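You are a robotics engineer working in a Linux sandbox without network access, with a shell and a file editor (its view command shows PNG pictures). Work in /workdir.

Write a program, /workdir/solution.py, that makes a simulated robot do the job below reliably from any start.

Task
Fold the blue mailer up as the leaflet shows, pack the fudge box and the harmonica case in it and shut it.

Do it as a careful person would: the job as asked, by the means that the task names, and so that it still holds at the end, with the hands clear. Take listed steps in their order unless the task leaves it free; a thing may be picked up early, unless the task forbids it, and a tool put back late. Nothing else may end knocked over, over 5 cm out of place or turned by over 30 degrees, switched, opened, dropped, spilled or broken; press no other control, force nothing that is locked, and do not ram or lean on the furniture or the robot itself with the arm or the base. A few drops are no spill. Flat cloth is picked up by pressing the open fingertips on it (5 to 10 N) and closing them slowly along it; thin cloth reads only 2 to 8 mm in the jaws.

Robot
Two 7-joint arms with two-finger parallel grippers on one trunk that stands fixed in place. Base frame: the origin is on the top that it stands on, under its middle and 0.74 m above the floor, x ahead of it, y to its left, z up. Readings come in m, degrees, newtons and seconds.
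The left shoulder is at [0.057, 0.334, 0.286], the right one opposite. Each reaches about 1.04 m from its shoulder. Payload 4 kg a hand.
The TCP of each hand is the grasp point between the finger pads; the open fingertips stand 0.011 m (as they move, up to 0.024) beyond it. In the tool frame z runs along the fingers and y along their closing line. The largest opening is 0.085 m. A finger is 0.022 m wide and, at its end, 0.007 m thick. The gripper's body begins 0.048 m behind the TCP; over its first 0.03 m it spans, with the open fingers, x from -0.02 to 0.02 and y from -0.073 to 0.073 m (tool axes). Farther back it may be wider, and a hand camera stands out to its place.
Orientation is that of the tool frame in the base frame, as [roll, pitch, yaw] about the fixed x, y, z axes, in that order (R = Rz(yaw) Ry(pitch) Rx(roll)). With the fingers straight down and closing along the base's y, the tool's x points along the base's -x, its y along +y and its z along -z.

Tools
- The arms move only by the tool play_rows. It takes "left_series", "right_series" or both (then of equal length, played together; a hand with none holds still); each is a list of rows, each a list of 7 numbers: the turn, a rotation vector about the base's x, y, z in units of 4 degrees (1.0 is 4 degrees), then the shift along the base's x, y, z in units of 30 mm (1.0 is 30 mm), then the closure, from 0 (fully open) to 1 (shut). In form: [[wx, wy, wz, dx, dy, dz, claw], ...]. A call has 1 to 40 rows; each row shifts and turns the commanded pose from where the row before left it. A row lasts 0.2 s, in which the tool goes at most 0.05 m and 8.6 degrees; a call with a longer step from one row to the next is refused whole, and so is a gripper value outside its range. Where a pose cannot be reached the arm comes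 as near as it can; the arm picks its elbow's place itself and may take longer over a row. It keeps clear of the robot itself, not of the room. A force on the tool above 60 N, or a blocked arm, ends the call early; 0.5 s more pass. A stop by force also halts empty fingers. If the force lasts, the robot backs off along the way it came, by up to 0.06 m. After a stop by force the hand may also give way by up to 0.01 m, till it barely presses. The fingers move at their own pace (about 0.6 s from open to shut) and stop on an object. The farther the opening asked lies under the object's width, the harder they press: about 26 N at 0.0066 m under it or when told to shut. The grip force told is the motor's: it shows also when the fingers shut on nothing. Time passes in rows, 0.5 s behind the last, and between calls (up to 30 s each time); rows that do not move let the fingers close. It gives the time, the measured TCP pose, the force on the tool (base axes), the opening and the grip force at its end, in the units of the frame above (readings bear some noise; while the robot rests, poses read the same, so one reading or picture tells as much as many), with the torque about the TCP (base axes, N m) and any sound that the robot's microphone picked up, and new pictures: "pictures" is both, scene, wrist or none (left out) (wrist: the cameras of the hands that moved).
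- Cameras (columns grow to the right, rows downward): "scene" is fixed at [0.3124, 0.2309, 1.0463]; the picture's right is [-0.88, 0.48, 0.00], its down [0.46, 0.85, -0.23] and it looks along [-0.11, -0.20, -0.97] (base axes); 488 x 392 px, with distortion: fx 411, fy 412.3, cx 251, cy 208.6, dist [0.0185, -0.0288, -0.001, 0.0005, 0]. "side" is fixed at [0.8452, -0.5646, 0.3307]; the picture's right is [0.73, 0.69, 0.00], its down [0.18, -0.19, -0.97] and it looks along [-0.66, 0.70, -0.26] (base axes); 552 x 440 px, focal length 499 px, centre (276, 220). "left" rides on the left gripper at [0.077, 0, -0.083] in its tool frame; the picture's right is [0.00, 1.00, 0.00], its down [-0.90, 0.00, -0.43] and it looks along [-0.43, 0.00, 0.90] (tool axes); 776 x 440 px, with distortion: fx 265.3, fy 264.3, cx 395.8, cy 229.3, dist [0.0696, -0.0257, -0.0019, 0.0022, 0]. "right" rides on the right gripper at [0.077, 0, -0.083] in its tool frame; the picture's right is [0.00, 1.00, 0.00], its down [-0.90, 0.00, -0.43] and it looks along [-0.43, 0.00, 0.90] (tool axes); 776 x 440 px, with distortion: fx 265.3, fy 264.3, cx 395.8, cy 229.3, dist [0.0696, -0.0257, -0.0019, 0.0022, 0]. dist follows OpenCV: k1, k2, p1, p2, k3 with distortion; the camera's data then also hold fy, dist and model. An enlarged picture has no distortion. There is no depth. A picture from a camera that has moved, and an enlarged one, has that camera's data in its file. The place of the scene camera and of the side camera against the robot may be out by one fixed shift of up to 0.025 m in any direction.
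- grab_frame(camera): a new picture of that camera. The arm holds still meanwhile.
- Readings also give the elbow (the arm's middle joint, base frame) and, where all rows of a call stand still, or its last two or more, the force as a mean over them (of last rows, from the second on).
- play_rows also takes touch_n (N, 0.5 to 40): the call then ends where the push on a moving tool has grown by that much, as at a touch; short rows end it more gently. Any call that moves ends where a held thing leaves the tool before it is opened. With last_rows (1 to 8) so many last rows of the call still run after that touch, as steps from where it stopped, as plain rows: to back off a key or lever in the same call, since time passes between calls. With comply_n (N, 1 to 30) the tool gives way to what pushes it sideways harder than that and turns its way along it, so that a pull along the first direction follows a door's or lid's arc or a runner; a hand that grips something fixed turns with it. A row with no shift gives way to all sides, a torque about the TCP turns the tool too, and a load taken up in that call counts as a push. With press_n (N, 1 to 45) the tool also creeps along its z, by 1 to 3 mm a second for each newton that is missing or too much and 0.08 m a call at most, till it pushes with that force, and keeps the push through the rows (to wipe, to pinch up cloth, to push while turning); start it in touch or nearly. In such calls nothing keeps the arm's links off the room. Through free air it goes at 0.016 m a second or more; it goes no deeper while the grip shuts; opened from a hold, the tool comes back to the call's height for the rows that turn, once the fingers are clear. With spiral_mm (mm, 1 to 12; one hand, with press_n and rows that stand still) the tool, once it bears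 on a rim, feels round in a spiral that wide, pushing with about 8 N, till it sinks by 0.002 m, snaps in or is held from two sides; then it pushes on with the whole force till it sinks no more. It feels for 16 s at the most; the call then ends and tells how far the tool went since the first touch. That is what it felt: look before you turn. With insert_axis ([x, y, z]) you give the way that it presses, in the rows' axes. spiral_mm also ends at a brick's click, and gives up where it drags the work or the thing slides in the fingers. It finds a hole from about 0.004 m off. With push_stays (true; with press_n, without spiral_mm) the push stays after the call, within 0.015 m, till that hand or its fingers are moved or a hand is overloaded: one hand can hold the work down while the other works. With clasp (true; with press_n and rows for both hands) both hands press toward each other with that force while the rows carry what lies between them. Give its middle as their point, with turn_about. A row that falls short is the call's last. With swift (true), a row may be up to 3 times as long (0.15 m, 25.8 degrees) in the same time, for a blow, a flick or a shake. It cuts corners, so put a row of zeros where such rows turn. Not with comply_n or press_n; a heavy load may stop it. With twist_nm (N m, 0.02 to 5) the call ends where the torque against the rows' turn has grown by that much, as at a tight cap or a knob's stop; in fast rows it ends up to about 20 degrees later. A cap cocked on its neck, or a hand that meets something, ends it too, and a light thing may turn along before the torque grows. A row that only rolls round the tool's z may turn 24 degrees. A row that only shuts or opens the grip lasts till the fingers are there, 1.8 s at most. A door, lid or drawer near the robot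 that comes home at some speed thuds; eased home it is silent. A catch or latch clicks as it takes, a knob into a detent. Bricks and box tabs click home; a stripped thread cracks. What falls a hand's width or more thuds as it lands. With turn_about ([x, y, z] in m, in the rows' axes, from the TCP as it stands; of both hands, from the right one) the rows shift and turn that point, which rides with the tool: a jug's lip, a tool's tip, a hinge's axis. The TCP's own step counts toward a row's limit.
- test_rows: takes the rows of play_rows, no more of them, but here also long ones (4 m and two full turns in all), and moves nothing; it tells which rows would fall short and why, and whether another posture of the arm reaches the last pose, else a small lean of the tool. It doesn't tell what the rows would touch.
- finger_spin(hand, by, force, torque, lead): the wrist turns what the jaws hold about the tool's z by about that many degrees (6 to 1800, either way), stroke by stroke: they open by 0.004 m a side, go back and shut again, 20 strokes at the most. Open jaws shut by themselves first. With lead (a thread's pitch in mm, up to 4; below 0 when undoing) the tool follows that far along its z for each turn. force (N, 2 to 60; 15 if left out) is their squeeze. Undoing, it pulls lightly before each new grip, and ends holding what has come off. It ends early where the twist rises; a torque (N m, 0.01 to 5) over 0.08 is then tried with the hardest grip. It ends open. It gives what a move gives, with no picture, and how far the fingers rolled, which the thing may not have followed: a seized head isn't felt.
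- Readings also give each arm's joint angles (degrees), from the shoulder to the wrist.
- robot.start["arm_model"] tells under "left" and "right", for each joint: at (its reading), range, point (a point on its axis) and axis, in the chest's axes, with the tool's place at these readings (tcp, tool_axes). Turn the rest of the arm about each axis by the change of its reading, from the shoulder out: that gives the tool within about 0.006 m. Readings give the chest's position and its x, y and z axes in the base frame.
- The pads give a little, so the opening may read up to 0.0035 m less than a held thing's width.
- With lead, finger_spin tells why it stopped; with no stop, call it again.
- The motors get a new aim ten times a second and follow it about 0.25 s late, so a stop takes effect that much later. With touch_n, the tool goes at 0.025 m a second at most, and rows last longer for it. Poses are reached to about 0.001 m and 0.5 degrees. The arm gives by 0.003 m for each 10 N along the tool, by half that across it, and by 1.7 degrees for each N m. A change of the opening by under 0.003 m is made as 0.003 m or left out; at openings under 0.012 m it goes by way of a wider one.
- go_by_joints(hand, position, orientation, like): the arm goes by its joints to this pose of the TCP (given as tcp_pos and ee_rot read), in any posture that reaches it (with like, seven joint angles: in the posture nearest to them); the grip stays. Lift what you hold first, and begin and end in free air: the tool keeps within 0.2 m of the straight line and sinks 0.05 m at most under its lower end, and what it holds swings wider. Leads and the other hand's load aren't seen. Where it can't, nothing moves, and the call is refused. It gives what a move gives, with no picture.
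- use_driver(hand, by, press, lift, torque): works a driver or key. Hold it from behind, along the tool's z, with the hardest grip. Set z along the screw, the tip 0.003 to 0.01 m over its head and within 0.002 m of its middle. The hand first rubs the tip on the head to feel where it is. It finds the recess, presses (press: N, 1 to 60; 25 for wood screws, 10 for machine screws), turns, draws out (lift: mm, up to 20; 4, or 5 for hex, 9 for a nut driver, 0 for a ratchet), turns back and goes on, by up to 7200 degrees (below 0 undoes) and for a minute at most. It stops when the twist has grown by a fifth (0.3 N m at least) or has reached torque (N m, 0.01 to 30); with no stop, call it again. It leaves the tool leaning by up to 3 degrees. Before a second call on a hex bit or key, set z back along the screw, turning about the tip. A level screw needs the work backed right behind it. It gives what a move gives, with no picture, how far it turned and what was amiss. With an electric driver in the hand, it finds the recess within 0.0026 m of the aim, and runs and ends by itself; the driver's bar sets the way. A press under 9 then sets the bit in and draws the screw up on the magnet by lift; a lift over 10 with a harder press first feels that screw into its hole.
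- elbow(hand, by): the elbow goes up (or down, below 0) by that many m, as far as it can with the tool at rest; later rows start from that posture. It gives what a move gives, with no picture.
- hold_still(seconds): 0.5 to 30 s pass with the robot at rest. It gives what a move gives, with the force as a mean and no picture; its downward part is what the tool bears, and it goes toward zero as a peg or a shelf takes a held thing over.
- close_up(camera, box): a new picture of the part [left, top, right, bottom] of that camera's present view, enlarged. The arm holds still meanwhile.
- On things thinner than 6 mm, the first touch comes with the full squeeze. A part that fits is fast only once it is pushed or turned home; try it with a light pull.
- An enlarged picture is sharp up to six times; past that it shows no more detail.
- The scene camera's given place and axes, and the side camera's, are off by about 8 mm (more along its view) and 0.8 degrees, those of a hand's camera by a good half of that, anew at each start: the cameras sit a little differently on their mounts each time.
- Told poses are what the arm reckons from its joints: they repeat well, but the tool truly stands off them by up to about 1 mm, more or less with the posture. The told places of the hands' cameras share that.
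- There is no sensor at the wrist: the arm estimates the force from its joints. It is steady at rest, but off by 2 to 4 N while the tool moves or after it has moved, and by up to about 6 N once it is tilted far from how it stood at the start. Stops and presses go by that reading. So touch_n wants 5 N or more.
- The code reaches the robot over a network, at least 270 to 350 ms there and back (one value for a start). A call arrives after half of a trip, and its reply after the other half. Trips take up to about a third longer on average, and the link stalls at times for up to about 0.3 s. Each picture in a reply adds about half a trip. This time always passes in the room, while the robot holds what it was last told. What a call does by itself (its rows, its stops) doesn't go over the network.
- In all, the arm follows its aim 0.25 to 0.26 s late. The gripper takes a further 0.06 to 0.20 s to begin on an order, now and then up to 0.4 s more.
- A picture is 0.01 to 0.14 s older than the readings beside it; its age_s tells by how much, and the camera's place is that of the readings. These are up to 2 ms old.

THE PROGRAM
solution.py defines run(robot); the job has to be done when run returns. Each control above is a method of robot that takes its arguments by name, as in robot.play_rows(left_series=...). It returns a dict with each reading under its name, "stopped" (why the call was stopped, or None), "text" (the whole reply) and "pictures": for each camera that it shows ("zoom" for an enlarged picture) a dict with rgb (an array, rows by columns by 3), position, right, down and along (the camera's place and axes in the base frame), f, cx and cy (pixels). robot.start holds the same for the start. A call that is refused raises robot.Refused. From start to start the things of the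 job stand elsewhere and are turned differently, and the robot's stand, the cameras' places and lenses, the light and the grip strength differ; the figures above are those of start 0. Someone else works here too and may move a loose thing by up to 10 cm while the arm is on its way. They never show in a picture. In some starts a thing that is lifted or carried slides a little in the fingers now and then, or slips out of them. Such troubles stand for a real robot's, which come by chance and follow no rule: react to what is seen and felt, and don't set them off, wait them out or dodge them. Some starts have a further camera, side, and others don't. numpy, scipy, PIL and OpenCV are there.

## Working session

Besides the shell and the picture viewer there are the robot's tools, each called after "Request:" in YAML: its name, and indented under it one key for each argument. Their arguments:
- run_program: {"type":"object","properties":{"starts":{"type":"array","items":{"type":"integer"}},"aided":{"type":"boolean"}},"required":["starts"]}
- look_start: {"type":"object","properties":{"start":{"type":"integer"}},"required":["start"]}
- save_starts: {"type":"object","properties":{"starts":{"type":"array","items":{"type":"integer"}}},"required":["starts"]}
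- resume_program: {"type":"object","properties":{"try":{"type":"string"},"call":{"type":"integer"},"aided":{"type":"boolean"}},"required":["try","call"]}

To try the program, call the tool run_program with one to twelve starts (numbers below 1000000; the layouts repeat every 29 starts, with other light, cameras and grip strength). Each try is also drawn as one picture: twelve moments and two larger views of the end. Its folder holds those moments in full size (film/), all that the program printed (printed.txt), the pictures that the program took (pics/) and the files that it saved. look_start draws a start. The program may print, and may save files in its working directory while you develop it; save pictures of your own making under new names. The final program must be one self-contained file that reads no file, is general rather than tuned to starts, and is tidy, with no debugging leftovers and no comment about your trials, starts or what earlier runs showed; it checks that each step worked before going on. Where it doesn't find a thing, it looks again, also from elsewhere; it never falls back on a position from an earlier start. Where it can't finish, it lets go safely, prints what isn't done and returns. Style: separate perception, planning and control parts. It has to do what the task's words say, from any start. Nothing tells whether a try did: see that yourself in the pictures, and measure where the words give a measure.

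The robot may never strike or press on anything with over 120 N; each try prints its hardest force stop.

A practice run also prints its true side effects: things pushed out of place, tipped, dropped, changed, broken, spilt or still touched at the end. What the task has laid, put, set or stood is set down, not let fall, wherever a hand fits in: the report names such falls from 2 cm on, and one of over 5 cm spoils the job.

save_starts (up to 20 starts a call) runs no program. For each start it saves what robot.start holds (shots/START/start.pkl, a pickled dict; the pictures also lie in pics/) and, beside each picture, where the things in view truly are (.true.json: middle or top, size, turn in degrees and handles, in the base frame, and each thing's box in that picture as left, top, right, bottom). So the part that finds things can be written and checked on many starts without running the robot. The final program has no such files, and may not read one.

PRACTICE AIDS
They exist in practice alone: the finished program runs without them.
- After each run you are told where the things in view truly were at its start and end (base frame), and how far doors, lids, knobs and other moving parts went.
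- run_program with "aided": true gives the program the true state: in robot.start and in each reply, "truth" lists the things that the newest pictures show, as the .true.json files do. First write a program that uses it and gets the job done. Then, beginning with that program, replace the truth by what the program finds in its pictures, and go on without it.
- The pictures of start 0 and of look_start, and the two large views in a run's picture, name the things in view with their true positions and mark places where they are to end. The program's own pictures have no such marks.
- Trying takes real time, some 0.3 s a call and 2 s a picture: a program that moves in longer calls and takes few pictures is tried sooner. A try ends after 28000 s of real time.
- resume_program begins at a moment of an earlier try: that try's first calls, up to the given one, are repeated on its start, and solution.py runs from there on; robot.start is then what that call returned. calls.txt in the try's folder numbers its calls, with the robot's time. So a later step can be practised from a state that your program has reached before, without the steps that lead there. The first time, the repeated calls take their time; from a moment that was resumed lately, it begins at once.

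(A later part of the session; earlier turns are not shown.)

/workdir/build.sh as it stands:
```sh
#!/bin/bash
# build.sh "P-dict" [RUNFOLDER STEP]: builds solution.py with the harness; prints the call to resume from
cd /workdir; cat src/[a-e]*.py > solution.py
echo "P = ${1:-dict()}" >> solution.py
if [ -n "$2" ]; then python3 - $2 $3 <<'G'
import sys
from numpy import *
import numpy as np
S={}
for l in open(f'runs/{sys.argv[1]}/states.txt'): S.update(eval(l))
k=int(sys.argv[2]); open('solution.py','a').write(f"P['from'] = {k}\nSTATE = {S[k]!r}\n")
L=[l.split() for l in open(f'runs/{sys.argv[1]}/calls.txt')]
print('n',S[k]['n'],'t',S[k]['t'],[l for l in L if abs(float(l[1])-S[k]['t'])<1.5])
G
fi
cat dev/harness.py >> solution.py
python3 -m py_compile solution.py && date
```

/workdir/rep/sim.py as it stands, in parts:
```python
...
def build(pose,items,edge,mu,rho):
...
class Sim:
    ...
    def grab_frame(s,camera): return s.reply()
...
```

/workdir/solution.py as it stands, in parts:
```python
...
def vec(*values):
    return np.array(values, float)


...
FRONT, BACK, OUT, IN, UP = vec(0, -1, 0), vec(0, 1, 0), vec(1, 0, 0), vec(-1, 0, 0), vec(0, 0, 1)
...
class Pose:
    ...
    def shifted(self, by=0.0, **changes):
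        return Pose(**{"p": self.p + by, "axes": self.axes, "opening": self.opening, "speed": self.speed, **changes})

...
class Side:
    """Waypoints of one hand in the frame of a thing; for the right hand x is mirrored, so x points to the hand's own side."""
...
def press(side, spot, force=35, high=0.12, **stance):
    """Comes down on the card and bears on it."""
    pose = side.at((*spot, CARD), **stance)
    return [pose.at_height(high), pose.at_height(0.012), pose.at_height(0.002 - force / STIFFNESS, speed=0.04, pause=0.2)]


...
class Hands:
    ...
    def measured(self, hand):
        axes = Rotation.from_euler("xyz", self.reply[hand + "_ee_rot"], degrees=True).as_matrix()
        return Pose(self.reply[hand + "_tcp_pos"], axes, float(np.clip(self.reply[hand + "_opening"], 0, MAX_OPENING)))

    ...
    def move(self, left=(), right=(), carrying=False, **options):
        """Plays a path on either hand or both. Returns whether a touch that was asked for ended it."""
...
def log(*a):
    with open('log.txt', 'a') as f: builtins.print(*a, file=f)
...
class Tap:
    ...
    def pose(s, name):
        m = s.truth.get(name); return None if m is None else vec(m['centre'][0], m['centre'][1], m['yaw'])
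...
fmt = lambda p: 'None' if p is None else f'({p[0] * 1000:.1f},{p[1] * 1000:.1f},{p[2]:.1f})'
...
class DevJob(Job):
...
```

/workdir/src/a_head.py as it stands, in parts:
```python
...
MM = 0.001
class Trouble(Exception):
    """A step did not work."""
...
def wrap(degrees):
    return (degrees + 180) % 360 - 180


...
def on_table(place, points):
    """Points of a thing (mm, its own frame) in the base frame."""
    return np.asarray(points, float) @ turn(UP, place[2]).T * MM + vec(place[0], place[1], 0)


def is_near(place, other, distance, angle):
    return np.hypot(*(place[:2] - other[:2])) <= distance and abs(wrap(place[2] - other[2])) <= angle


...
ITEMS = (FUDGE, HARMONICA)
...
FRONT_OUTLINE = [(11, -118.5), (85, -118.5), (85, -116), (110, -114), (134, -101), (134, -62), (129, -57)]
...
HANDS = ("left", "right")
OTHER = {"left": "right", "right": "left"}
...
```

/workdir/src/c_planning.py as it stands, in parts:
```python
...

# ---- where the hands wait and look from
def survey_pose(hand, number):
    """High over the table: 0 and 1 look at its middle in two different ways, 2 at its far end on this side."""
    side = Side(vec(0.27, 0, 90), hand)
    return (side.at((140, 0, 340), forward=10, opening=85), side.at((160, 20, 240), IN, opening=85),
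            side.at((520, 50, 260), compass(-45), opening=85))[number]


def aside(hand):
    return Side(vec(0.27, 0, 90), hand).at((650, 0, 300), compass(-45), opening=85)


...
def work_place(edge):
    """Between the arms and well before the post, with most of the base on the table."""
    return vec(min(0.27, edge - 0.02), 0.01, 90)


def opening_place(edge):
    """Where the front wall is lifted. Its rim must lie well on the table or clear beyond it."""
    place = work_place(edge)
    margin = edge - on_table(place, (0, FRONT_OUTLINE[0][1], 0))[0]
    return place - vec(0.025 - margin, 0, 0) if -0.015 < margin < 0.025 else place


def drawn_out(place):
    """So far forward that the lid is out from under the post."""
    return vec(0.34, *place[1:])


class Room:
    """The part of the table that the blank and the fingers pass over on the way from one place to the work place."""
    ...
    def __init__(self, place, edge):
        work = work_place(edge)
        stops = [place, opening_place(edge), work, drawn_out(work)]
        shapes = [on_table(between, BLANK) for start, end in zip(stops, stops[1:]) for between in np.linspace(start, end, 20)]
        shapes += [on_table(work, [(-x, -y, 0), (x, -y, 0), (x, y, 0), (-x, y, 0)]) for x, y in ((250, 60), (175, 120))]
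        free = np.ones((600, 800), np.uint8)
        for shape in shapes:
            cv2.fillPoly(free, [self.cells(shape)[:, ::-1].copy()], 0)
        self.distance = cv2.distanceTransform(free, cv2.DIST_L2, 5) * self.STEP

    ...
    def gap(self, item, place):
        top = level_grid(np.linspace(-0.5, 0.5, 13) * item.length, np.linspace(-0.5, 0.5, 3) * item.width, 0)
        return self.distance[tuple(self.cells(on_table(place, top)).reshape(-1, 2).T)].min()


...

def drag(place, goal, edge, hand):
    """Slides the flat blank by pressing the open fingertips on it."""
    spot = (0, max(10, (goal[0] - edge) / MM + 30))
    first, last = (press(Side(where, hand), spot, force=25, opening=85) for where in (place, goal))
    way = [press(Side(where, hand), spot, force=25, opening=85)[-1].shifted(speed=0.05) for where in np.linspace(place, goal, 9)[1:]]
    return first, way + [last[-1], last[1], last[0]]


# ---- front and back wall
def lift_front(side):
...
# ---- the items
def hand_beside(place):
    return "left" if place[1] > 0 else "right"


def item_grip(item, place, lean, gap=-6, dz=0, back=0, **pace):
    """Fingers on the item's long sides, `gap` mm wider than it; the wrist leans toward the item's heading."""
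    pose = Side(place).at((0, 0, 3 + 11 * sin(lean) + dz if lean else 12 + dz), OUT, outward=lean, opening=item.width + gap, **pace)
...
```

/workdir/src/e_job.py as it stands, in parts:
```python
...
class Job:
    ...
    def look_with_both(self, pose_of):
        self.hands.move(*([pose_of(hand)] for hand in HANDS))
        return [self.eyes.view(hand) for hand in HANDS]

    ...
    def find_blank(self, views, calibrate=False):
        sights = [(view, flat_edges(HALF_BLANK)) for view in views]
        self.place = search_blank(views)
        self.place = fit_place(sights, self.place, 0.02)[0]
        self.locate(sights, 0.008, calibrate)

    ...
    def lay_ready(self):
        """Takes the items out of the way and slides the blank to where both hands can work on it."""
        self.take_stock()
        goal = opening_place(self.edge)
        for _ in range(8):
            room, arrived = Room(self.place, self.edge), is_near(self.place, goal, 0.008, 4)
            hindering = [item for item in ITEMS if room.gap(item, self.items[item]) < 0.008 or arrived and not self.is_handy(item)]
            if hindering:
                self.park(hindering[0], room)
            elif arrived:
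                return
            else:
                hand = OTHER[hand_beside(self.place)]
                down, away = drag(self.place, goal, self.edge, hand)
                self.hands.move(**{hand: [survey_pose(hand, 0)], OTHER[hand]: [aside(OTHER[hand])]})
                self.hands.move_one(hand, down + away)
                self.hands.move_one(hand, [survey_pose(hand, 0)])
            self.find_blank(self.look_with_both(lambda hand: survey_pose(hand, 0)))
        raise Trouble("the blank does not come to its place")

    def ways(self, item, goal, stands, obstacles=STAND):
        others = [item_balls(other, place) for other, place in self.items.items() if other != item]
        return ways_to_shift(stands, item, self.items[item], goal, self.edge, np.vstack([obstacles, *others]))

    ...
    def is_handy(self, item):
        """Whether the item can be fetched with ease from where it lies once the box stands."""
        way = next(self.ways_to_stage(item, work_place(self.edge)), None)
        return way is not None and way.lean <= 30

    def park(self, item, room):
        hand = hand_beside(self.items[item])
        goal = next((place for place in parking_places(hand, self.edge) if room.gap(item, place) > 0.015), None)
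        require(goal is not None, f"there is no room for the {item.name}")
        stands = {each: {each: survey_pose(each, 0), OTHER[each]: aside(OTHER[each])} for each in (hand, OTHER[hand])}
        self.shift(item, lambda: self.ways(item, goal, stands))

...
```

```bash
cd /workdir; cat runs/047_start6/log.txt | cut -c1-260; echo; head -40 runs/047_start2/log.txt | cut -c1-220
```

```text
== 0 laying the blank ready #0 t=0
  #4 view1 left M=166,154,2/88/0 
  #5 view2 right M=166,154,2/88/0 
  #7 view3 left M=166,154,2/88/0 
  #8 view4 right M=166,154,2/88/0 
     fit (165.9,159.5,87.4) share 0.58 err(-0.1,5.5,-0.6)
     fit (165.3,153.8,88.1) share 0.98 err(-0.7,-0.2,0.1)
     fudge (69.2,-171.8,146.0) err(0.2,0.2,0.0) v1:0.32(69.6,-169.6,146.0) v2:0.30(68.4,-171.2,146.0) v3:0.02 v4:0.39(69.2,-171.8,146.0)
     harmo (256.2,475.9,125.0) err(-0.8,-3.1,2.0) v1:0.33(256.2,475.9,125.0) v2:-0.83 v3:0.31(255.0,472.5,125.0) v4:-0.74
     edge 0.3244540105818944 mounts {'left': [-7.2, -1.3, -3.1, 3.6, 1.5, -10.7], 'right': [-3.6, -0.4, -6.3, 8.3, -2.7, -2.8]} q [[27, -3, -14, 120, -1, 62, 50], [42, -3, 0, 121, 0, 62, 49]]
  #12 t=54 R l[-1,2,-1]w85.3 r[-1,0,0]w85.3 M=242,81,2/86/0 
  #15 view5 left M=242,81,2/86/0 
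  #16 view6 right M=242,81,2/86/0 
     fit (241.5,80.8,85.7) share 0.99 err(-0.5,-0.2,-0.3)
     fit (241.5,80.8,85.7) share 0.99 err(-0.5,-0.2,-0.3)
  #18 t=73 R l[0,0,-1]w85.3 r[-1,1,-1]w85.3 M=262,47,2/86/0 
  #21 view7 left M=262,47,2/86/0 
  #22 view8 right M=262,47,2/86/0 
     fit (261.8,47.7,85.9) share 0.98 err(-0.2,0.7,-0.1)
     fit (261.8,47.7,85.9) share 0.98 err(-0.2,0.7,-0.1)
  #24 t=92 R l[0,2,0]w85.3 r[2,0,1]w85.3 M=267,30,2/86/0 
  #27 view9 left M=267,30,2/86/0 
  #28 view10 right M=267,30,2/86/0 
     fit (266.5,30.6,86.3) share 0.97 err(-0.5,0.6,0.3)
     fit (266.5,30.6,86.3) share 0.96 err(-0.5,0.6,0.3)
  #30 t=111 R l[1,0,1]w85.3 r[2,0,0]w85.3 M=269,21,2/87/0 
  #33 view11 left M=269,21,2/87/0 
  #34 view12 right M=269,21,2/87/0 
     fit (268.5,21.7,86.8) share 0.96 err(-0.5,0.7,-0.2)
     fit (268.5,21.8,86.8) share 0.96 err(-0.5,0.8,-0.2)
  #36 t=131 R l[0,1,-1]w85.3 r[0,0,-2]w85.3 M=270,18,2/87/0 
  #39 view13 left M=270,18,2/87/0 
  #40 view14 right M=270,18,2/87/0 
     fit (269.2,18.5,86.9) share 0.94 err(-0.8,0.5,-0.1)
     fit (269.2,18.4,86.9) share 0.95 err(-0.8,0.4,-0.1)
  #42 t=149 R l[1,0,0]w85.3 r[1,1,1]w85.3 M=270,16,2/87/0 
  #45 view15 left M=270,16,2/87/0 
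  #46 view16 right M=270,16,2/87/0 
     fit (268.8,16.0,86.8) share 0.94 err(-1.2,0.0,-0.2)
     fit (268.8,16.0,86.8) share 0.95 err(-1.2,0.0,-0.2)
   #48 test_rows: every row is in reach
  #49 t=169 L l[0,3,0]w73.3 r[0,2,2]w85.3 M=270,16,2/87/0 
  #50 view17 left M=270,16,2/87/0 
     fudge (70.0,-172.4,146.0) err(1.0,-0.4,0.0) v17:0.53(70.0,-172.4,146.0)
  #51 t=171 L l[1,2,2]w73.3 r[0,2,2]w85.3 M=270,16,2/87/0 
  #52 t=173 L l[0,1,1]w73.3 r[0,2,2]w85.3 M=270,16,2/87/0 
  #53 t=175 L l[0,1,0]w50.0 r[0,2,2]w85.3 M=270,16,2/87/0 
  #54 t=181 L l[1,-1,-1]w50.0 r[0,2,2]w85.3 M=270,16,2/87/0 
  #55 t=182 L l[1,0,-1]w50.0 r[0,2,2]w85.3 M=270,16,2/87/0 
  #56 t=185 L l[2,1,0]w72.0 r[0,2,2]w85.3 M=270,16,2/87/0 
  #59 view18 left M=270,16,2/87/0 
  #60 view19 right M=270,16,2/87/0 
     fit (268.6,15.8,86.8) share 0.94 err(-1.4,-0.2,-0.2)
     fit (268.6,15.8,86.8) share 0.93 err(-1.4,-0.2,-0.2)
== 1 lifting the front wall #60 t=194
  #62 t=205 R l[2,1,0]w84.4 r[2,-4,24]w85.7 M=270,16,2/87/0 
  #63 view20 left M=270,16,2/87/0 
     fit (271.4,13.2,86.9) share 0.96 err(1.4,-2.8,-0.1)
  #65 t=223 L l[-1,0,-1]w0.0 r[-2,-4,24]w85.7 M=268,17,2/87/0 FW=64
  #67 view21 left M=268,17,2/87/0 
     bare the front wall: blue 0.00 seen 0.44
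== 2 creasing the back wall #67 t=225
  #68 t=233 L l[-2,0,2]w2.7 r[-1,-4,23]w85.7 M=268,17,2/87/0 FW=81
  #69 t=234 R l[-1,0,3]w2.7 r[-1,2,0]w85.3 M=271,17,2/87/0 
  #70 t=235 LR l[1,0,3]w2.7 r[0,2,0]w0.0 M=270,14,2/90/0 
  #71 t=237 R l[1,0,2]w2.7 r[0,-3,26]w0.0 M=270,13,2/90/0 
  #73 t=248 L l[2,3,3]w3.2 r[-1,-3,27]w0.0 M=246,14,46/91/54 BW=54 FW=36
  #74 t=252 R l[1,0,1]w2.7 r[1,1,2]w0.0 M=245,14,45/90/53 
  #75 t=256 L l[2,1,4]w2.7 r[0,1,2]w0.0 M=268,14,2/90/0 BW=45 FW=80
  #76 t=261 R l[2,0,2]w2.7 r[-2,2,30]w0.0 M=269,14,2/90/0 
  #77 t=264 L l[1,1,1]w50.4 r[-2,2,30]w0.0 M=269,14,2/90/0 FW=28
  #79 view22 left M=269,14,2/90/0 
     fit (270.3,11.5,89.9) share 1.00 err(1.3,-2.5,-0.1)
     bare the lid: blue 0.00 seen 1.00
== end #79 t=266 M=269,14,2/90/0 BW=45 {'fudge box': [0.264, -0.319, 0.011], 'harmonica case': [0.257, 0.479, 0.011]}

== 0 laying the blank ready #0 t=0
  #4 view1 left M=226,34,2/107/0 
  #5 view2 right M=226,34,2/107/0 
  #7 view3 left M=226,34,2/107/0 
  #8 view4 right M=226,34,2/107/0 
     fit (230.9,35.7,107.1) share 0.68 err(4.9,1.7,0.1)
     fit (228.2,34.2,106.1) share 0.97 err(2.2,0.2,-0.9)
     fudge (172.4,-296.0,90.0) err(-1.6,2.0,0.0) v1:0.16(172.4,-298.0,89.0) v2:0.22(172.4,-297.0,90.0) v3:0.04 v4:0.22(172.4,-296.0,90.0)
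     harmo (252.6,398.8,86.0) err(6.6,-7.2,-1.0) v1:0.40(252.6,398.8,86.0) v2:0.32(252.8,378.1,99.0) v3:0.28(251.8,400.9,86.0) v4:0.00
     edge 0.37488780249453496 mounts {'left': [-2.2, 0.9, -1.4, -2.2, -6.0, 14.5], 'right': [-1.7, -2.1, -7.1, -3.2, -4.6, 16.7]} q [[34, -3, -7, 121, 0, 62, 49], [37, -3, -4, 121, 0, 62, 49]]
  #10 t=50 R l[-1,1,0]w85.3 r[-1,3,2]w85.3 M=229,27,2/105/0 
  #13 view5 left M=229,27,2/105/0 
  #14 view6 right M=229,27,2/105/0 
     fit (230.9,26.6,104.4) share 0.98 err(1.9,-0.4,-0.6)
     fit (230.9,26.6,104.4) share 0.98 err(1.9,-0.4,-0.6)
  #16 t=70 R l[-1,0,2]w85.3 r[1,2,1]w85.3 M=230,24,2/105/0 
  #19 view7 left M=230,24,2/105/0 
  #20 view8 right M=230,24,2/105/0 
     fit (231.8,23.2,103.8) share 0.98 err(1.8,-0.8,-1.2)
     fit (231.8,23.2,103.8) share 0.98 err(1.8,-0.8,-1.2)
  #22 t=88 R l[-2,2,2]w85.3 r[0,0,2]w85.3 M=231,21,2/104/0 
  #25 view9 left M=231,21,2/104/0 
  #26 view10 right M=231,21,2/104/0 
     fit (232.8,20.4,103.4) share 0.98 err(1.8,-0.6,-0.6)
     fit (232.8,20.4,103.4) share 0.98 err(1.8,-0.6,-0.6)
  #28 t=107 R l[0,1,1]w85.3 r[-1,0,0]w85.3 M=231,20,2/104/0 
  #31 view11 left M=231,20,2/104/0 
  #32 view12 right M=231,20,2/104/0 
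     fit (232.8,19.7,103.3) share 0.99 err(1.8,-0.3,-0.7)
     fit (232.8,19.7,103.3) share 0.99 err(1.8,-0.3,-0.7)
  #34 t=126 R l[1,-1,-1]w85.3 r[0,-1,3]w85.3 M=231,19,2/104/0 
  #37 view13 left M=231,19,2/104/0 
  #38 view14 right M=231,19,2/104/0 
     fit (232.7,19.0,103.2) share 0.98 err(1.7,-0.0,-0.8)
     fit (232.7,19.0,103.2) share 0.99 err(1.7,-0.0,-0.8)
  #40 t=145 R l[-1,0,1]w85.3 r[0,-1,2]w85.3 M=231,18,2/104/0 
  #43 view15 left M=231,18,2/104/0 
  #44 view16 right M=231,18,2/104/0 
     fit (232.6,18.5,103.1) share 0.98 err(1.6,0.5,-0.9)
     fit (232.6,18.5,103.1) share 0.98 err(1.6,0.5,-0.9)
```

```bash
cd /workdir; cat > exp.sh <<'E'
#!/bin/bash
# exp.sh FILE: builds solution.py with the harness and FILE's run()
cd /workdir; ./build.sh "${2:-dict()}" $3 $4; cat $1 >> solution.py; python3 -m py_compile solution.py
E
chmod +x exp.sh; cat > /tmp/e1.py <<'E'

def run(robot):
    job = DevJob(robot); H = job.hands; tap = job.tap
    tap.grab_frame(camera='left')
    sgn = 1
    for force, speed, opening, cam, lean in ((25, .05, 85, FRONT, 0), (8, .05, 85, FRONT, 0), (4, .05, 85, FRONT, 0), (45, .05, 85, FRONT, 0), (25, .2, 85, FRONT, 0), (25, .012, 85, FRONT, 0), (25, .05, 0, FRONT, 0), (25, .05, 85, IN, 0),
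                                      (15, .05, 0, FRONT, 25), (15, .05, 0, FRONT, -25), (15, .05, 0, FRONT, 25), (15, .05, 0, IN, 25), (15, .05, 0, IN, 25)):
        p0 = tap.pose('blue mailer'); S = Side(vec(p0[0], p0[1], 90), 'right')
        path = press(S, (0, 10), force=force, opening=opening, camera=cam, outward=lean)
        H.move(right=path); f0 = H.force('right'); d = vec(0, -0.03 * sgn, 0)
        H.move(right=[path[-1].shifted(d, speed=speed)]); f1 = H.force('right'); lag = (H.aim['right'].p - H.measured('right').p) * 1000
        H.move(right=[path[1].shifted(d)]); p1 = tap.pose('blue mailer')
        log(force, speed, opening, cam, lean, 'dir', -sgn, 'F', f0.round(), f1.round(), 'lag', lag.round(1), 'moved', fmt(p1 - p0)); sgn = -sgn
E
./exp.sh /tmp/e1.py "dict(moves=0)"
```

```text
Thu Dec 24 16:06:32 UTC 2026
```

Request:
resume_program:
  try: "047_start2"
  call: 5
  aided: true

```text
start 2: the program crashed; ended at 41 s after 12 calls; force stops 1, the hardest at 60 N; side effects: gift box is still touched; picture: runs/048_start2/film.png
truly, at the start (base frame, m): blue mailer middle [0.226, 0.034, 0.002], turned 107.0 degrees; fudge box middle [0.174, -0.298, 0.011], turned -90.0 degrees; blue mailer inside top [0.222, 0.033, 0.003], turned 107.0 degrees; harmonica case middle [0.246, 0.406, 0.011], turned -93.0 degrees; blue mailer left front ear middle [0.339, -0.045, 0.002], turned to -0.0 degrees (shut 90.0, open 0.0); blue mailer left wall top middle [0.272, -0.116, 0.002], turned to 0.0 degrees (shut 90.0, open 0.0); blue mailer left outer wall middle [0.261, -0.082, 0.002], turned to -0.0 degrees (shut 90.0, open 0.0); blue mailer left inner wall middle [0.282, -0.15, 0.002], turned to 0.0 degrees (shut 90.0, open 0.0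); blue mailer front wall middle [0.309, 0.059, 0.002], turned to 0.0 degrees (shut 90.0, open 0.0); blue mailer right front ear middle [0.276, 0.163, 0.002], turned to -0.0 degrees (shut 90.0, open 0.0); blue mailer left back ear middle [0.176, -0.095, 0.002], turned to 0.0 degrees (shut 90.0, open 0.0); blue mailer right inner wall middle [0.171, 0.218, 0.002], turned to 0.0 degrees (shut 90.0, open 0.0); blue mailer back wall middle [0.143, 0.009, 0.002], turned to -0.0 degrees (shut 90.0, open 0.0); blue mailer right wall top middle [0.181, 0.184, 0.002], turned to 0.0 degrees (shut 90.0, open 0.0); blue mailer right outer wall middle [0.191, 0.15, 0.002], turned to -0.0 degrees (shut 90.0, open 0.0); blue mailer left lid wing middle [0.091, -0.112, 0.002], turned to 0.0 degrees (shut 90.0, open 0.0)
truly, at the end (base frame, m): blue mailer middle [0.227, 0.031, 0.002], turned 107.0 degrees; fudge box middle [0.174, -0.298, 0.011], turned -90.0 degrees; blue mailer inside top [0.224, 0.03, 0.003], turned 107.0 degrees; harmonica case middle [0.246, 0.406, 0.011], turned -93.0 degrees; blue mailer back wall middle [0.145, 0.006, 0.002], turned to 0.1 degrees (shut 90.0, open 0.0); blue mailer front wall middle [0.31, 0.056, 0.002], turned to 0.3 degrees (shut 90.0, open 0.0); blue mailer right outer wall middle [0.192, 0.147, 0.002], turned to 0.2 degrees (shut 90.0, open 0.0); blue mailer right back ear middle [0.114, 0.11, 0.002], turned to 0.4 degrees (shut 90.0, open 0.0); blue mailer left outer wall middle [0.263, -0.085, 0.002], turned to 0.3 degrees (shut 90.0, open 0.0); blue mailer right front ear middle [0.277, 0.16, 0.002], turned to 0.4 degrees (shut 90.0, open 0.0); blue mailer left back ear middle [0.178, -0.098, 0.002], turned to 0.4 degrees (shut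 90.0, open 0.0); blue mailer right wall top middle [0.182, 0.181, 0.002], turned to -0.1 degrees (shut 90.0, open 0.0); blue mailer left front ear middle [0.341, -0.048, 0.002], turned to 0.3 degrees (shut 90.0, open 0.0); blue mailer lid middle [0.063, -0.019, 0.002], turned to -0.1 degrees (shut 90.0, open 0.0); blue mailer left wall top middle [0.273, -0.119, 0.002], turned to -0.0 degrees (shut 90.0, open 0.0); blue mailer right inner wall middle [0.171, 0.215, 0.002], turned to -0.1 degrees (shut 90.0, open 0.0)
truly, parts that move: blue mailer left front ear turns from 90 (shut) to 0 (open) degrees: -0 at the start, -0 to 0.3 on the way, 0.3 at the end; blue mailer left wall top turns from 90 (shut) to 0 (open) degrees: 0 at the start, -0.1 to 0 on the way, -0 at the end; blue mailer left outer wall turns from 90 (shut) to 0 (open) degrees: -0 at the start, -0 to 0.3 on the way, 0.3 at the end; blue mailer left inner wall turns from 90 (shut) to 0 (open) degrees: 0 at the start, 0 to 0 on the way, 0 at the end; blue mailer front wall turns from 90 (shut) to 0 (open) degrees: 0 at the start, 0 to 0.3 on the way, 0.3 at the end; blue mailer right front ear turns from 90 (shut) to 0 (open) degrees: -0 at the start, -0 to 0.4 on the way, 0.4 at the end; blue mailer left back ear turns from 90 (shut) to 0 (open) degrees: 0 at the start, 0 to 0.4 on the way, 0.4 at the end; blue mailer right inner wall turns from 90 (shut) to 0 (open) degrees: 0 at the start, -0.1 to 0 on the way, -0.1 at the end
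Traceback (most recent call last):
  File "solution.py", line 1465, in run
    H.move(right=[path[-1].shifted(d, speed=speed)]); f1 = H.force('right'); lag = (H.aim['right'].p - H.measured('right').p) * 1000
    ~~~~~~^^^^^^^^^^^^^^^^^^^^^^^^^^^^^^^^^^^^^^^^^^
  File "solution.py", line 1385, in logged_move
    try: return move(left, right, **kw)
                ~~~~^^^^^^^^^^^^^^^^^^^
  File "solution.py", line 962, in move
    require("left the tool" in stopped and not carrying, stopped.split(";")[0])
    ~~~~~~~^^^^^^^^^^^^^^^^^^^^^^^^^^^^^^^^^^^^^^^^^^^^^^^^^^^^^^^^^^^^^^^^^^^^
  File "solution.py", line 25, in require
    raise Trouble(complaint)
<run_path>.Trouble: stopped in row 3 (right hand): the force on the tool passed its limit at 60 N (the readings are from after the stop)
```

```bash
cd /workdir; cat runs/048_start2/log.txt
```

```text
25 0.05 85 [ 0. -1.  0.] 0 dir -1 F [-2. -5. 23.] [-2.  7. 16.] lag [-0.4 -7.4 -7.4] moved (1.0,-11.0,0.0)
8 0.05 85 [ 0. -1.  0.] 0 dir 1 F [-1.  1. 11.] [-1. -4. 11.] lag [ 0.4  1.3 -2.8] moved (0.0,14.0,0.0)
4 0.05 85 [ 0. -1.  0.] 0 dir -1 F [-1. -0.  8.] [-1.  3.  5.] lag [ 0.9 -2.2 -2. ] moved (0.0,-12.0,0.0)
   #12 play_rows: stopped in row 3 (right hand): the force on the tool passed its limit at 60 N (the readings are from after the stop); the commanded pose is now the measured one
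```

```bash
cd /workdir; cat > /tmp/e1.py <<'E'

def run(robot):
    job = DevJob(robot); H = job.hands; tap = job.tap
    tap.grab_frame(camera='left')
    sgn = 1
    for force, speed, opening, cam, lean, fw in ((10, .2, 85, FRONT, 0, 0), (10, .012, 85, FRONT, 0, 0), (10, .05, 0, FRONT, 0, 0), (10, .05, 85, IN, 0, 0),
                                      (10, .05, 0, FRONT, 25, 0), (10, .05, 0, FRONT, 25, 0), (10, .05, 0, IN, 25, 0), (10, .05, 0, IN, 25, 0), (10, .05, 85, FRONT, 0, 20), (10, .05, 85, FRONT, 0, 20),
                                      (10, .05, 85, FRONT, 8, 0), (10, .05, 85, FRONT, 8, 0), (10, .05, 40, FRONT, 0, 0), (1, .05, 85, FRONT, 0, 0), (-2, .05, 85, FRONT, 0, 0), (25, .012, 85, IN, 0, 0)):
        p0 = tap.pose('blue mailer'); S = Side(vec(p0[0], p0[1], 90), 'right')
        path = press(S, (0, 0), force=force, opening=opening, camera=cam, outward=lean, forward=fw)
        H.move(right=path); f0 = H.force('right'); d = vec(0, -0.03 * sgn, 0)
        H.move(right=[path[-1].shifted(d, speed=speed)]); f1 = H.force('right'); lag = (H.aim['right'].p - H.measured('right').p) * 1000; p2 = tap.pose('blue mailer')
        H.move(right=[path[1].shifted(d)]); p1 = tap.pose('blue mailer')
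        log(force, speed, opening, cam, lean, fw, 'dir', -sgn, 'F', f0.round(), f1.round(), 'lag', lag.round(1), 'moved', fmt(p2 - p0), fmt(p1 - p0)); sgn = -sgn
E
./exp.sh /tmp/e1.py "dict(moves=0)"
```

```text
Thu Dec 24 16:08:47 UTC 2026
```

Request:
resume_program:
  try: "047_start2"
  call: 5
  aided: true

```text
start 2: the program crashed; ended at 75 s after 27 calls; force stops 0; side effects: none; picture: runs/049_start2/film.png
truly, at the start (base frame, m): blue mailer middle [0.226, 0.034, 0.002], turned 107.0 degrees; fudge box middle [0.174, -0.298, 0.011], turned -90.0 degrees; blue mailer inside top [0.222, 0.033, 0.003], turned 107.0 degrees; harmonica case middle [0.246, 0.406, 0.011], turned -93.0 degrees; blue mailer left front ear middle [0.339, -0.045, 0.002], turned to -0.0 degrees (shut 90.0, open 0.0); blue mailer left wall top middle [0.272, -0.116, 0.002], turned to 0.0 degrees (shut 90.0, open 0.0); blue mailer left outer wall middle [0.261, -0.082, 0.002], turned to -0.0 degrees (shut 90.0, open 0.0); blue mailer left inner wall middle [0.282, -0.15, 0.002], turned to 0.0 degrees (shut 90.0, open 0.0); blue mailer front wall middle [0.309, 0.059, 0.002], turned to 0.0 degrees (shut 90.0, open 0.0); blue mailer right front ear middle [0.276, 0.163, 0.002], turned to -0.0 degrees (shut 90.0, open 0.0); blue mailer left back ear middle [0.176, -0.095, 0.002], turned to 0.0 degrees (shut 90.0, open 0.0); blue mailer right inner wall middle [0.171, 0.218, 0.002], turned to 0.0 degrees (shut 90.0, open 0.0); blue mailer back wall middle [0.143, 0.009, 0.002], turned to -0.0 degrees (shut 90.0, open 0.0); blue mailer right wall top middle [0.181, 0.184, 0.002], turned to 0.0 degrees (shut 90.0, open 0.0); blue mailer right outer wall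 middle [0.191, 0.15, 0.002], turned to -0.0 degrees (shut 90.0, open 0.0); blue mailer left lid wing middle [0.091, -0.112, 0.002], turned to 0.0 degrees (shut 90.0, open 0.0)
truly, at the end (base frame, m): blue mailer middle [0.23, 0.046, 0.002], turned 107.0 degrees; fudge box middle [0.174, -0.298, 0.011], turned -90.0 degrees; blue mailer inside top [0.226, 0.045, 0.003], turned 107.0 degrees; harmonica case middle [0.246, 0.406, 0.011], turned -93.0 degrees; blue mailer front wall middle [0.312, 0.071, 0.002], turned to 0.2 degrees (shut 90.0, open 0.0); blue mailer back wall middle [0.147, 0.021, 0.002], turned to 0.0 degrees (shut 90.0, open 0.0); blue mailer right outer wall middle [0.195, 0.162, 0.002], turned to 0.0 degrees (shut 90.0, open 0.0); blue mailer left outer wall middle [0.265, -0.07, 0.002], turned to 0.0 degrees (shut 90.0, open 0.0); blue mailer right front ear middle [0.28, 0.175, 0.002], turned to 0.1 degrees (shut 90.0, open 0.0); blue mailer left front ear middle [0.343, -0.034, 0.002], turned to 0.0 degrees (shut 90.0, open 0.0); blue mailer right back ear middle [0.117, 0.126, 0.002], turned to 0.1 degrees (shut 90.0, open 0.0); blue mailer left back ear middle [0.18, -0.083, 0.002], turned to 0.0 degrees (shut 90.0, open 0.0); blue mailer right wall top middle [0.184, 0.196, 0.002], turned to 0.0 degrees (shut 90.0, open 0.0); blue mailer left wall top middle [0.275, -0.104, 0.002], turned to 0.0 degrees (shut 90.0, open 0.0); blue mailer lid middle [0.065, -0.003, 0.002], turned to -0.0 degrees (shut 90.0, open 0.0); blue mailer right inner wall middle [0.174, 0.23, 0.002], turned to 0.0 degrees (shut 90.0, open 0.0)
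truly, parts that move: blue mailer left front ear turns from 90 (shut) to 0 (open) degrees: -0 at the start, -0 to -0 on the way, 0 at the end; blue mailer left wall top turns from 90 (shut) to 0 (open) degrees: 0 at the start, 0 to 0 on the way, 0 at the end; blue mailer left outer wall turns from 90 (shut) to 0 (open) degrees: -0 at the start, -0 to 0.3 on the way, 0 at the end; blue mailer left inner wall turns from 90 (shut) to 0 (open) degrees: 0 at the start, 0 to 0 on the way, 0 at the end; blue mailer front wall turns from 90 (shut) to 0 (open) degrees: 0 at the start, 0 to 0.2 on the way, 0.2 at the end; blue mailer right front ear turns from 90 (shut) to 0 (open) degrees: -0 at the start, -0 to 0.1 on the way, 0.1 at the end; blue mailer left back ear turns from 90 (shut) to 0 (open) degrees: 0 at the start, 0 to 0 on the way, 0 at the end; blue mailer right inner wall turns from 90 (shut) to 0 (open) degrees: 0 at the start, 0 to 0 on the way, 0 at the end
Traceback (most recent call last):
  File "solution.py", line 1465, in run
    H.move(right=path); f0 = H.force('right'); d = vec(0, -0.03 * sgn, 0)
    ~~~~~~^^^^^^^^^^^^
  File "solution.py", line 1385, in logged_move
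    try: return move(left, right, **kw)
                ~~~~^^^^^^^^^^^^^^^^^^^
  File "solution.py", line 962, in move
    require("left the tool" in stopped and not carrying, stopped.split(";")[0])
    ~~~~~~~^^^^^^^^^^^^^^^^^^^^^^^^^^^^^^^^^^^^^^^^^^^^^^^^^^^^^^^^^^^^^^^^^^^^
  File "solution.py", line 25, in require
    raise Trouble(complaint)
<run_path>.Trouble: out of reach
```

```bash
cd /workdir; cat runs/049_start2/log.txt
```

```text
10 0.2 85 [ 0. -1.  0.] 0 0 dir -1 F [-3. -3. 13.] [1. 3. 9.] lag [-0.5 -4.1 -3.4] moved (1.0,-11.0,-1.0) (1.0,-12.0,-1.0)
10 0.012 85 [ 0. -1.  0.] 0 0 dir 1 F [-3. -2. 14.] [ 0. -3. 10.] lag [ 0.3  1.2 -3.4] moved (0.0,13.0,1.0) (0.0,13.0,1.0)
10 0.05 0 [ 0. -1.  0.] 0 0 dir -1 F [-1. -1. 14.] [-2.  6.  8.] lag [-0.4 -4.3 -3.9] moved (1.0,-15.0,-1.0) (1.0,-15.0,-1.0)
10 0.05 85 [-1.  0.  0.] 0 0 dir 1 F [-3. -3. 14.] [-1. -4.  9.] lag [ 0.2  1.2 -2.1] moved (1.0,20.0,1.0) (1.0,20.0,1.0)
10 0.05 0 [ 0. -1.  0.] 25 0 dir -1 F [0. 2. 7.] [-1.  2.  8.] lag [-0.2 -1.2 -2.2] moved (1.0,-12.0,-1.0) (1.0,-12.0,-1.0)
10 0.05 0 [ 0. -1.  0.] 25 0 dir 1 F [ 0. -1.  6.] [ 2. -1.  4.] lag [-0.1  0.6 -2.3] moved (-1.0,17.0,1.0) (-1.0,17.0,1.0)
10 0.05 0 [-1.  0.  0.] 25 0 dir -1 F [-1. -1.  9.] [0. 3. 8.] lag [-0.2 -1.9 -3.5] moved (1.0,-13.0,-1.0) (1.0,-13.0,-1.0)
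10 0.05 0 [-1.  0.  0.] 25 0 dir 1 F [ 0. -0.  9.] [-1. -4. 10.] lag [ 0.2  0.4 -3.6] moved (0.0,14.0,1.0) (0.0,14.0,1.0)
   #27 play_rows: right hand out of reach, approached as far as the arm can: row 9 (row 9: the arm would meet the other arm; short by 0.008 m and 8.0 degrees)
```

```bash
cd /workdir; python3 - <<'E'
p='src/c_planning.py'; s=open(p).read()
a=s.index('def opening_place'); b=s.index('def drawn_out')
s=s[:a]+'''def rim_margin(place, edge):
    """How far the rim of the front wall lies inside the table's edge, where the finger lifts it."""
    return edge - on_table(place, (40, FRONT_OUTLINE[0][1], 0))[0]


def opening_place(edge):
    """Where the front wall is lifted: with its rim well on the table or clear beyond it."""
    place = work_place(edge)
    margin = rim_margin(place, edge)
    return place + vec(margin - (min(margin, -0.028) if margin < 0.005 else max(margin, 0.038)), 0, 0)


def is_ready(place, edge):
    return is_near(place, opening_place(edge), 0.025, 10) and not -0.015 < rim_margin(place, edge) < 0.025


'''+s[b:]
s=s.replace('''        work = work_place(edge)
        stops = [place, opening_place(edge), work, drawn_out(work)]
''','''        ready, work = opening_place(edge), work_place(edge)
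        stops = [place, vec(*ready[:2], place[2]), ready, work, drawn_out(work)]
''')
a=s.index('def drag('); b=s.index('# ---- front and back wall')
s=s[:a]+'''def drag(place, edge):
    """For each hand that takes part, the paths down onto the flat blank and on with it toward the opening place.
    Fingertips slip on card for about half the way, so they aim beyond it. Turning takes both hands."""
    goal = opening_place(edge)
    error = vec(*(goal - place)[:2], wrap(goal[2] - place[2]))
    far = np.hypot(*error[:2]) > 0.03
    stroke = 1.7 * error * (1, 1, 0 if far else 1)
    stroke /= max(1, np.hypot(*stroke[:2]) / 0.15, abs(stroke[2]) / 35)
    paths = {}
    for hand in [OTHER[hand_beside(place)]] if far else HANDS:
        spot = (0 if far else 105, max(0, (goal[0] - edge) / MM + 55))
        poses = [press(Side(place + part * stroke, hand), spot, force=14, high=0.06, forward=10) for part in np.linspace(-0.25, 0.75, 5)]
        paths[hand] = poses[0], [down.shifted(speed=0.06) for _, _, down in poses[1:]] + [poses[-1][-1], poses[-1][0]]
    return paths


'''+s[b:]
s=s.replace('''def hand_beside(place):
    return "left" if place[1] > 0 else "right"


''','')
s=s.replace('''# ---- where the hands wait and look from
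''','''def hand_beside(place):
    return "left" if place[1] > 0 else "right"


# ---- where the hands wait and look from
''')
open(p,'w').write(s)
p='src/e_job.py'; s=open(p).read()
a=s.index('        goal = opening_place(self.edge)'); b=s.index('    def ways(self')
s=s[:a]+'''        for _ in range(20):
            room, ready = Room(self.place, self.edge), is_ready(self.place, self.edge)
            hindering = [item for item in ITEMS if room.gap(item, self.items[item]) < 0.008 or ready and not self.is_handy(item)]
            if hindering:
                self.park(hindering[0], room)
            elif ready:
                return
            else:
                self.slide_blank()
            self.find_blank(self.look_with_both(lambda hand: survey_pose(hand, 0)))
        raise Trouble("the blank does not come to its place")

    def slide_blank(self):
        paths = drag(self.place, self.edge)
        self.hands.move(**{hand: paths[hand][0][:1] if hand in paths else [aside(hand)] for hand in HANDS})
        self.hands.move(**{hand: down[1:] for hand, (down, _) in paths.items()})
        self.hands.move(**{hand: on + [survey_pose(hand, 0)] for hand, (_, on) in paths.items()})

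'''+s[b:]
open(p,'w').write(s)
E
./build.sh "dict(to=2,tries=1,lenient=1,txt=400,live=1,moves=0)"
```

```text
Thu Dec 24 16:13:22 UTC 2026
```

Request:
run_program:
  starts: [2,3]
  aided: true

```text
start 2: the program ran to its end; ended at 173 s after 53 calls; force stops 0; side effects: gift box left inner is still touched; picture: runs/050_start2/film.png
truly, at the start (base frame, m): blue mailer middle [0.226, 0.034, 0.002], turned 107.0 degrees; fudge box middle [0.174, -0.298, 0.011], turned -90.0 degrees; blue mailer inside top [0.222, 0.033, 0.003], turned 107.0 degrees; harmonica case middle [0.246, 0.406, 0.011], turned -93.0 degrees; blue mailer left front ear middle [0.339, -0.045, 0.002], turned to -0.0 degrees (shut 90.0, open 0.0); blue mailer left wall top middle [0.272, -0.116, 0.002], turned to 0.0 degrees (shut 90.0, open 0.0); blue mailer left outer wall middle [0.261, -0.082, 0.002], turned to -0.0 degrees (shut 90.0, open 0.0); blue mailer left inner wall middle [0.282, -0.15, 0.002], turned to 0.0 degrees (shut 90.0, open 0.0); blue mailer front wall middle [0.309, 0.059, 0.002], turned to 0.0 degrees (shut 90.0, open 0.0); blue mailer right front ear middle [0.276, 0.163, 0.002], turned to -0.0 degrees (shut 90.0, open 0.0); blue mailer left back ear middle [0.176, -0.095, 0.002], turned to 0.0 degrees (shut 90.0, open 0.0); blue mailer right inner wall middle [0.171, 0.218, 0.002], turned to 0.0 degrees (shut 90.0, open 0.0); blue mailer back wall middle [0.143, 0.009, 0.002], turned to -0.0 degrees (shut 90.0, open 0.0); blue mailer right wall top middle [0.181, 0.184, 0.002], turned to 0.0 degrees (shut 90.0, open 0.0); blue mailer right outer wall middle [0.191, 0.15, 0.002], turned to -0.0 degrees (shut 90.0, open 0.0); blue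 mailer left lid wing middle [0.091, -0.112, 0.002], turned to 0.0 degrees (shut 90.0, open 0.0)
truly, at the end (base frame, m): blue mailer middle [0.269, 0.008, 0.002], turned 90.0 degrees; fudge box middle [0.264, -0.32, 0.011], turned -175.0 degrees; blue mailer inside top [0.265, 0.008, 0.003], turned 90.0 degrees; harmonica case middle [0.246, 0.406, 0.011], turned -93.0 degrees; blue mailer left inner wall middle [0.27, -0.184, 0.001], turned to 0.6 degrees (shut 90.0, open 0.0); blue mailer left wall top middle [0.269, -0.149, 0.001], turned to -0.6 degrees (shut 90.0, open 0.0); blue mailer left outer wall middle [0.269, -0.113, 0.002], turned to -0.0 degrees (shut 90.0, open 0.0); blue mailer left back ear middle [0.194, -0.101, 0.024], turned to 1.2 degrees (shut 90.0, open 0.0); blue mailer left front ear middle [0.351, -0.101, 0.016], turned to 0.0 degrees (shut 90.0, open 0.0); blue mailer left lid wing middle [0.133, -0.093, 0.086], turned to 0.7 degrees (shut 90.0, open 0.0); blue mailer right lid wing middle [0.133, 0.108, 0.085], turned to 0.1 degrees (shut 90.0, open 0.0); blue mailer right back ear middle [0.193, 0.116, 0.024], turned to 0.1 degrees (shut 90.0, open 0.0); blue mailer right outer wall middle [0.269, 0.129, 0.002], turned to 0.3 degrees (shut 90.0, open 0.0); blue mailer right wall top middle [0.269, 0.165, 0.002], turned to 0.8 degrees (shut 90.0, open 0.0); blue mailer back wall middle [0.192, 0.008, 0.025], turned to 45.5 degrees (shut 90.0, open 0.0); blue mailer right front ear middle [0.35, 0.117, 0.016], turned to 0.1 degrees (shut 90.0, open 0.0)
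truly, parts that move: blue mailer left front ear turns from 90 (shut) to 0 (open) degrees: -0 at the start, -0 to 0.1 on the way, 0 at the end; blue mailer left wall top turns from 90 (shut) to 0 (open) degrees: 0 at the start, -0.6 to 0.4 on the way, -0.6 at the end; blue mailer left outer wall turns from 90 (shut) to 0 (open) degrees: -0 at the start, -0 to 0.6 on the way, -0 at the end; blue mailer left inner wall turns from 90 (shut) to 0 (open) degrees: 0 at the start, 0 to 0.6 on the way, 0.6 at the end; blue mailer front wall turns from 90 (shut) to 0 (open) degrees: 0 at the start, -6.6 to 81.8 on the way, 27.9 at the end; blue mailer right front ear turns from 90 (shut) to 0 (open) degrees: -0 at the start, -0 to 0.1 on the way, 0.1 at the end; blue mailer left back ear turns from 90 (shut) to 0 (open) degrees: 0 at the start, 0 to 1.2 on the way, 1.2 at the end; blue mailer right inner wall turns from 90 (shut) to 0 (open) degrees: 0 at the start, 0 to 0 on the way, -0 at the end

start 3: the program ran to its end; ended at 219 s after 68 calls; force stops 0; side effects: gift box left inner is still touched; picture: runs/050_start3/film.png
truly, at the start (base frame, m): blue mailer middle [0.205, -0.025, 0.002], turned 116.0 degrees; fudge box middle [0.17, -0.403, 0.011], turned -115.0 degrees; blue mailer inside top [0.202, -0.027, 0.003], turned 116.0 degrees; harmonica case middle [0.196, 0.25, 0.011], turned -13.0 degrees; blue mailer front wall middle [0.283, 0.013, 0.002], turned to 0.0 degrees (shut 90.0, open 0.0); blue mailer right front ear middle [0.234, 0.11, 0.002], turned to -0.0 degrees (shut 90.0, open 0.0); blue mailer left front ear middle [0.329, -0.086, 0.002], turned to -0.0 degrees (shut 90.0, open 0.0); blue mailer right outer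 wall middle [0.152, 0.084, 0.002], turned to -0.0 degrees (shut 90.0, open 0.0); blue mailer left inner wall middle [0.289, -0.198, 0.002], turned to 0.0 degrees (shut 90.0, open 0.0); blue mailer left outer wall middle [0.258, -0.134, 0.002], turned to -0.0 degrees (shut 90.0, open 0.0); blue mailer right wall top middle [0.137, 0.116, 0.002], turned to 0.0 degrees (shut 90.0, open 0.0); blue mailer left wall top middle [0.274, -0.166, 0.002], turned to 0.0 degrees (shut 90.0, open 0.0); blue mailer right inner wall middle [0.121, 0.148, 0.002], turned to 0.0 degrees (shut 90.0, open 0.0); blue mailer back wall middle [0.127, -0.063, 0.002], turned to -0.0 degrees (shut 90.0, open 0.0); blue mailer right back ear middle [0.081, 0.036, 0.002], turned to 0.0 degrees (shut 90.0, open 0.0); blue mailer left back ear middle [0.176, -0.16, 0.002], turned to 0.0 degrees (shut 90.0, open 0.0)
truly, at the end (base frame, m): blue mailer middle [0.268, 0.011, 0.002], turned 90.0 degrees; fudge box middle [0.261, -0.322, 0.011], turned 4.0 degrees; blue mailer inside top [0.264, 0.011, 0.003], turned 90.0 degrees; harmonica case middle [0.267, 0.32, 0.011], turned -4.0 degrees; blue mailer left inner wall middle [0.268, -0.181, 0.001], turned to 0.4 degrees (shut 90.0, open 0.0); blue mailer left wall top middle [0.268, -0.146, 0.002], turned to -0.4 degrees (shut 90.0, open 0.0); blue mailer left outer wall middle [0.268, -0.11, 0.002], turned to -0.0 degrees (shut 90.0, open 0.0); blue mailer left back ear middle [0.193, -0.098, 0.024], turned to 0.7 degrees (shut 90.0, open 0.0); blue mailer left front ear middle [0.35, -0.098, 0.016], turned to -0.5 degrees (shut 90.0, open 0.0); blue mailer left lid wing middle [0.133, -0.09, 0.086], turned to 0.6 degrees (shut 90.0, open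 0.0); blue mailer right lid wing middle [0.133, 0.112, 0.086], turned to 0.1 degrees (shut 90.0, open 0.0); blue mailer right back ear middle [0.193, 0.12, 0.024], turned to 0.1 degrees (shut 90.0, open 0.0); blue mailer right outer wall middle [0.269, 0.132, 0.002], turned to 0.3 degrees (shut 90.0, open 0.0); blue mailer right wall top middle [0.269, 0.168, 0.002], turned to 0.4 degrees (shut 90.0, open 0.0); blue mailer right front ear middle [0.35, 0.12, 0.016], turned to -0.4 degrees (shut 90.0, open 0.0); blue mailer right inner wall middle [0.269, 0.203, 0.002], turned to -0.0 degrees (shut 90.0, open 0.0)
truly, parts that move: blue mailer front wall turns from 90 (shut) to 0 (open) degrees: 0 at the start, -6.7 to 81.8 on the way, 27.8 at the end; blue mailer right front ear turns from 90 (shut) to 0 (open) degrees: -0 at the start, -0.4 to 0.1 on the way, -0.4 at the end; blue mailer left front ear turns from 90 (shut) to 0 (open) degrees: -0 at the start, -0.5 to 0.3 on the way, -0.5 at the end; blue mailer right outer wall turns from 90 (shut) to 0 (open) degrees: -0 at the start, -0 to 0.7 on the way, 0.3 at the end; blue mailer left inner wall turns from 90 (shut) to 0 (open) degrees: 0 at the start, 0 to 0.4 on the way, 0.4 at the end; blue mailer left outer wall turns from 90 (shut) to 0 (open) degrees: -0 at the start, -0 to 0.8 on the way, -0 at the end; blue mailer right wall top turns from 90 (shut) to 0 (open) degrees: 0 at the start, 0 to 0.4 on the way, 0.4 at the end; blue mailer left wall top turns from 90 (shut) to 0 (open) degrees: 0 at the start, -0.4 to 0.3 on the way, -0.4 at the end
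```

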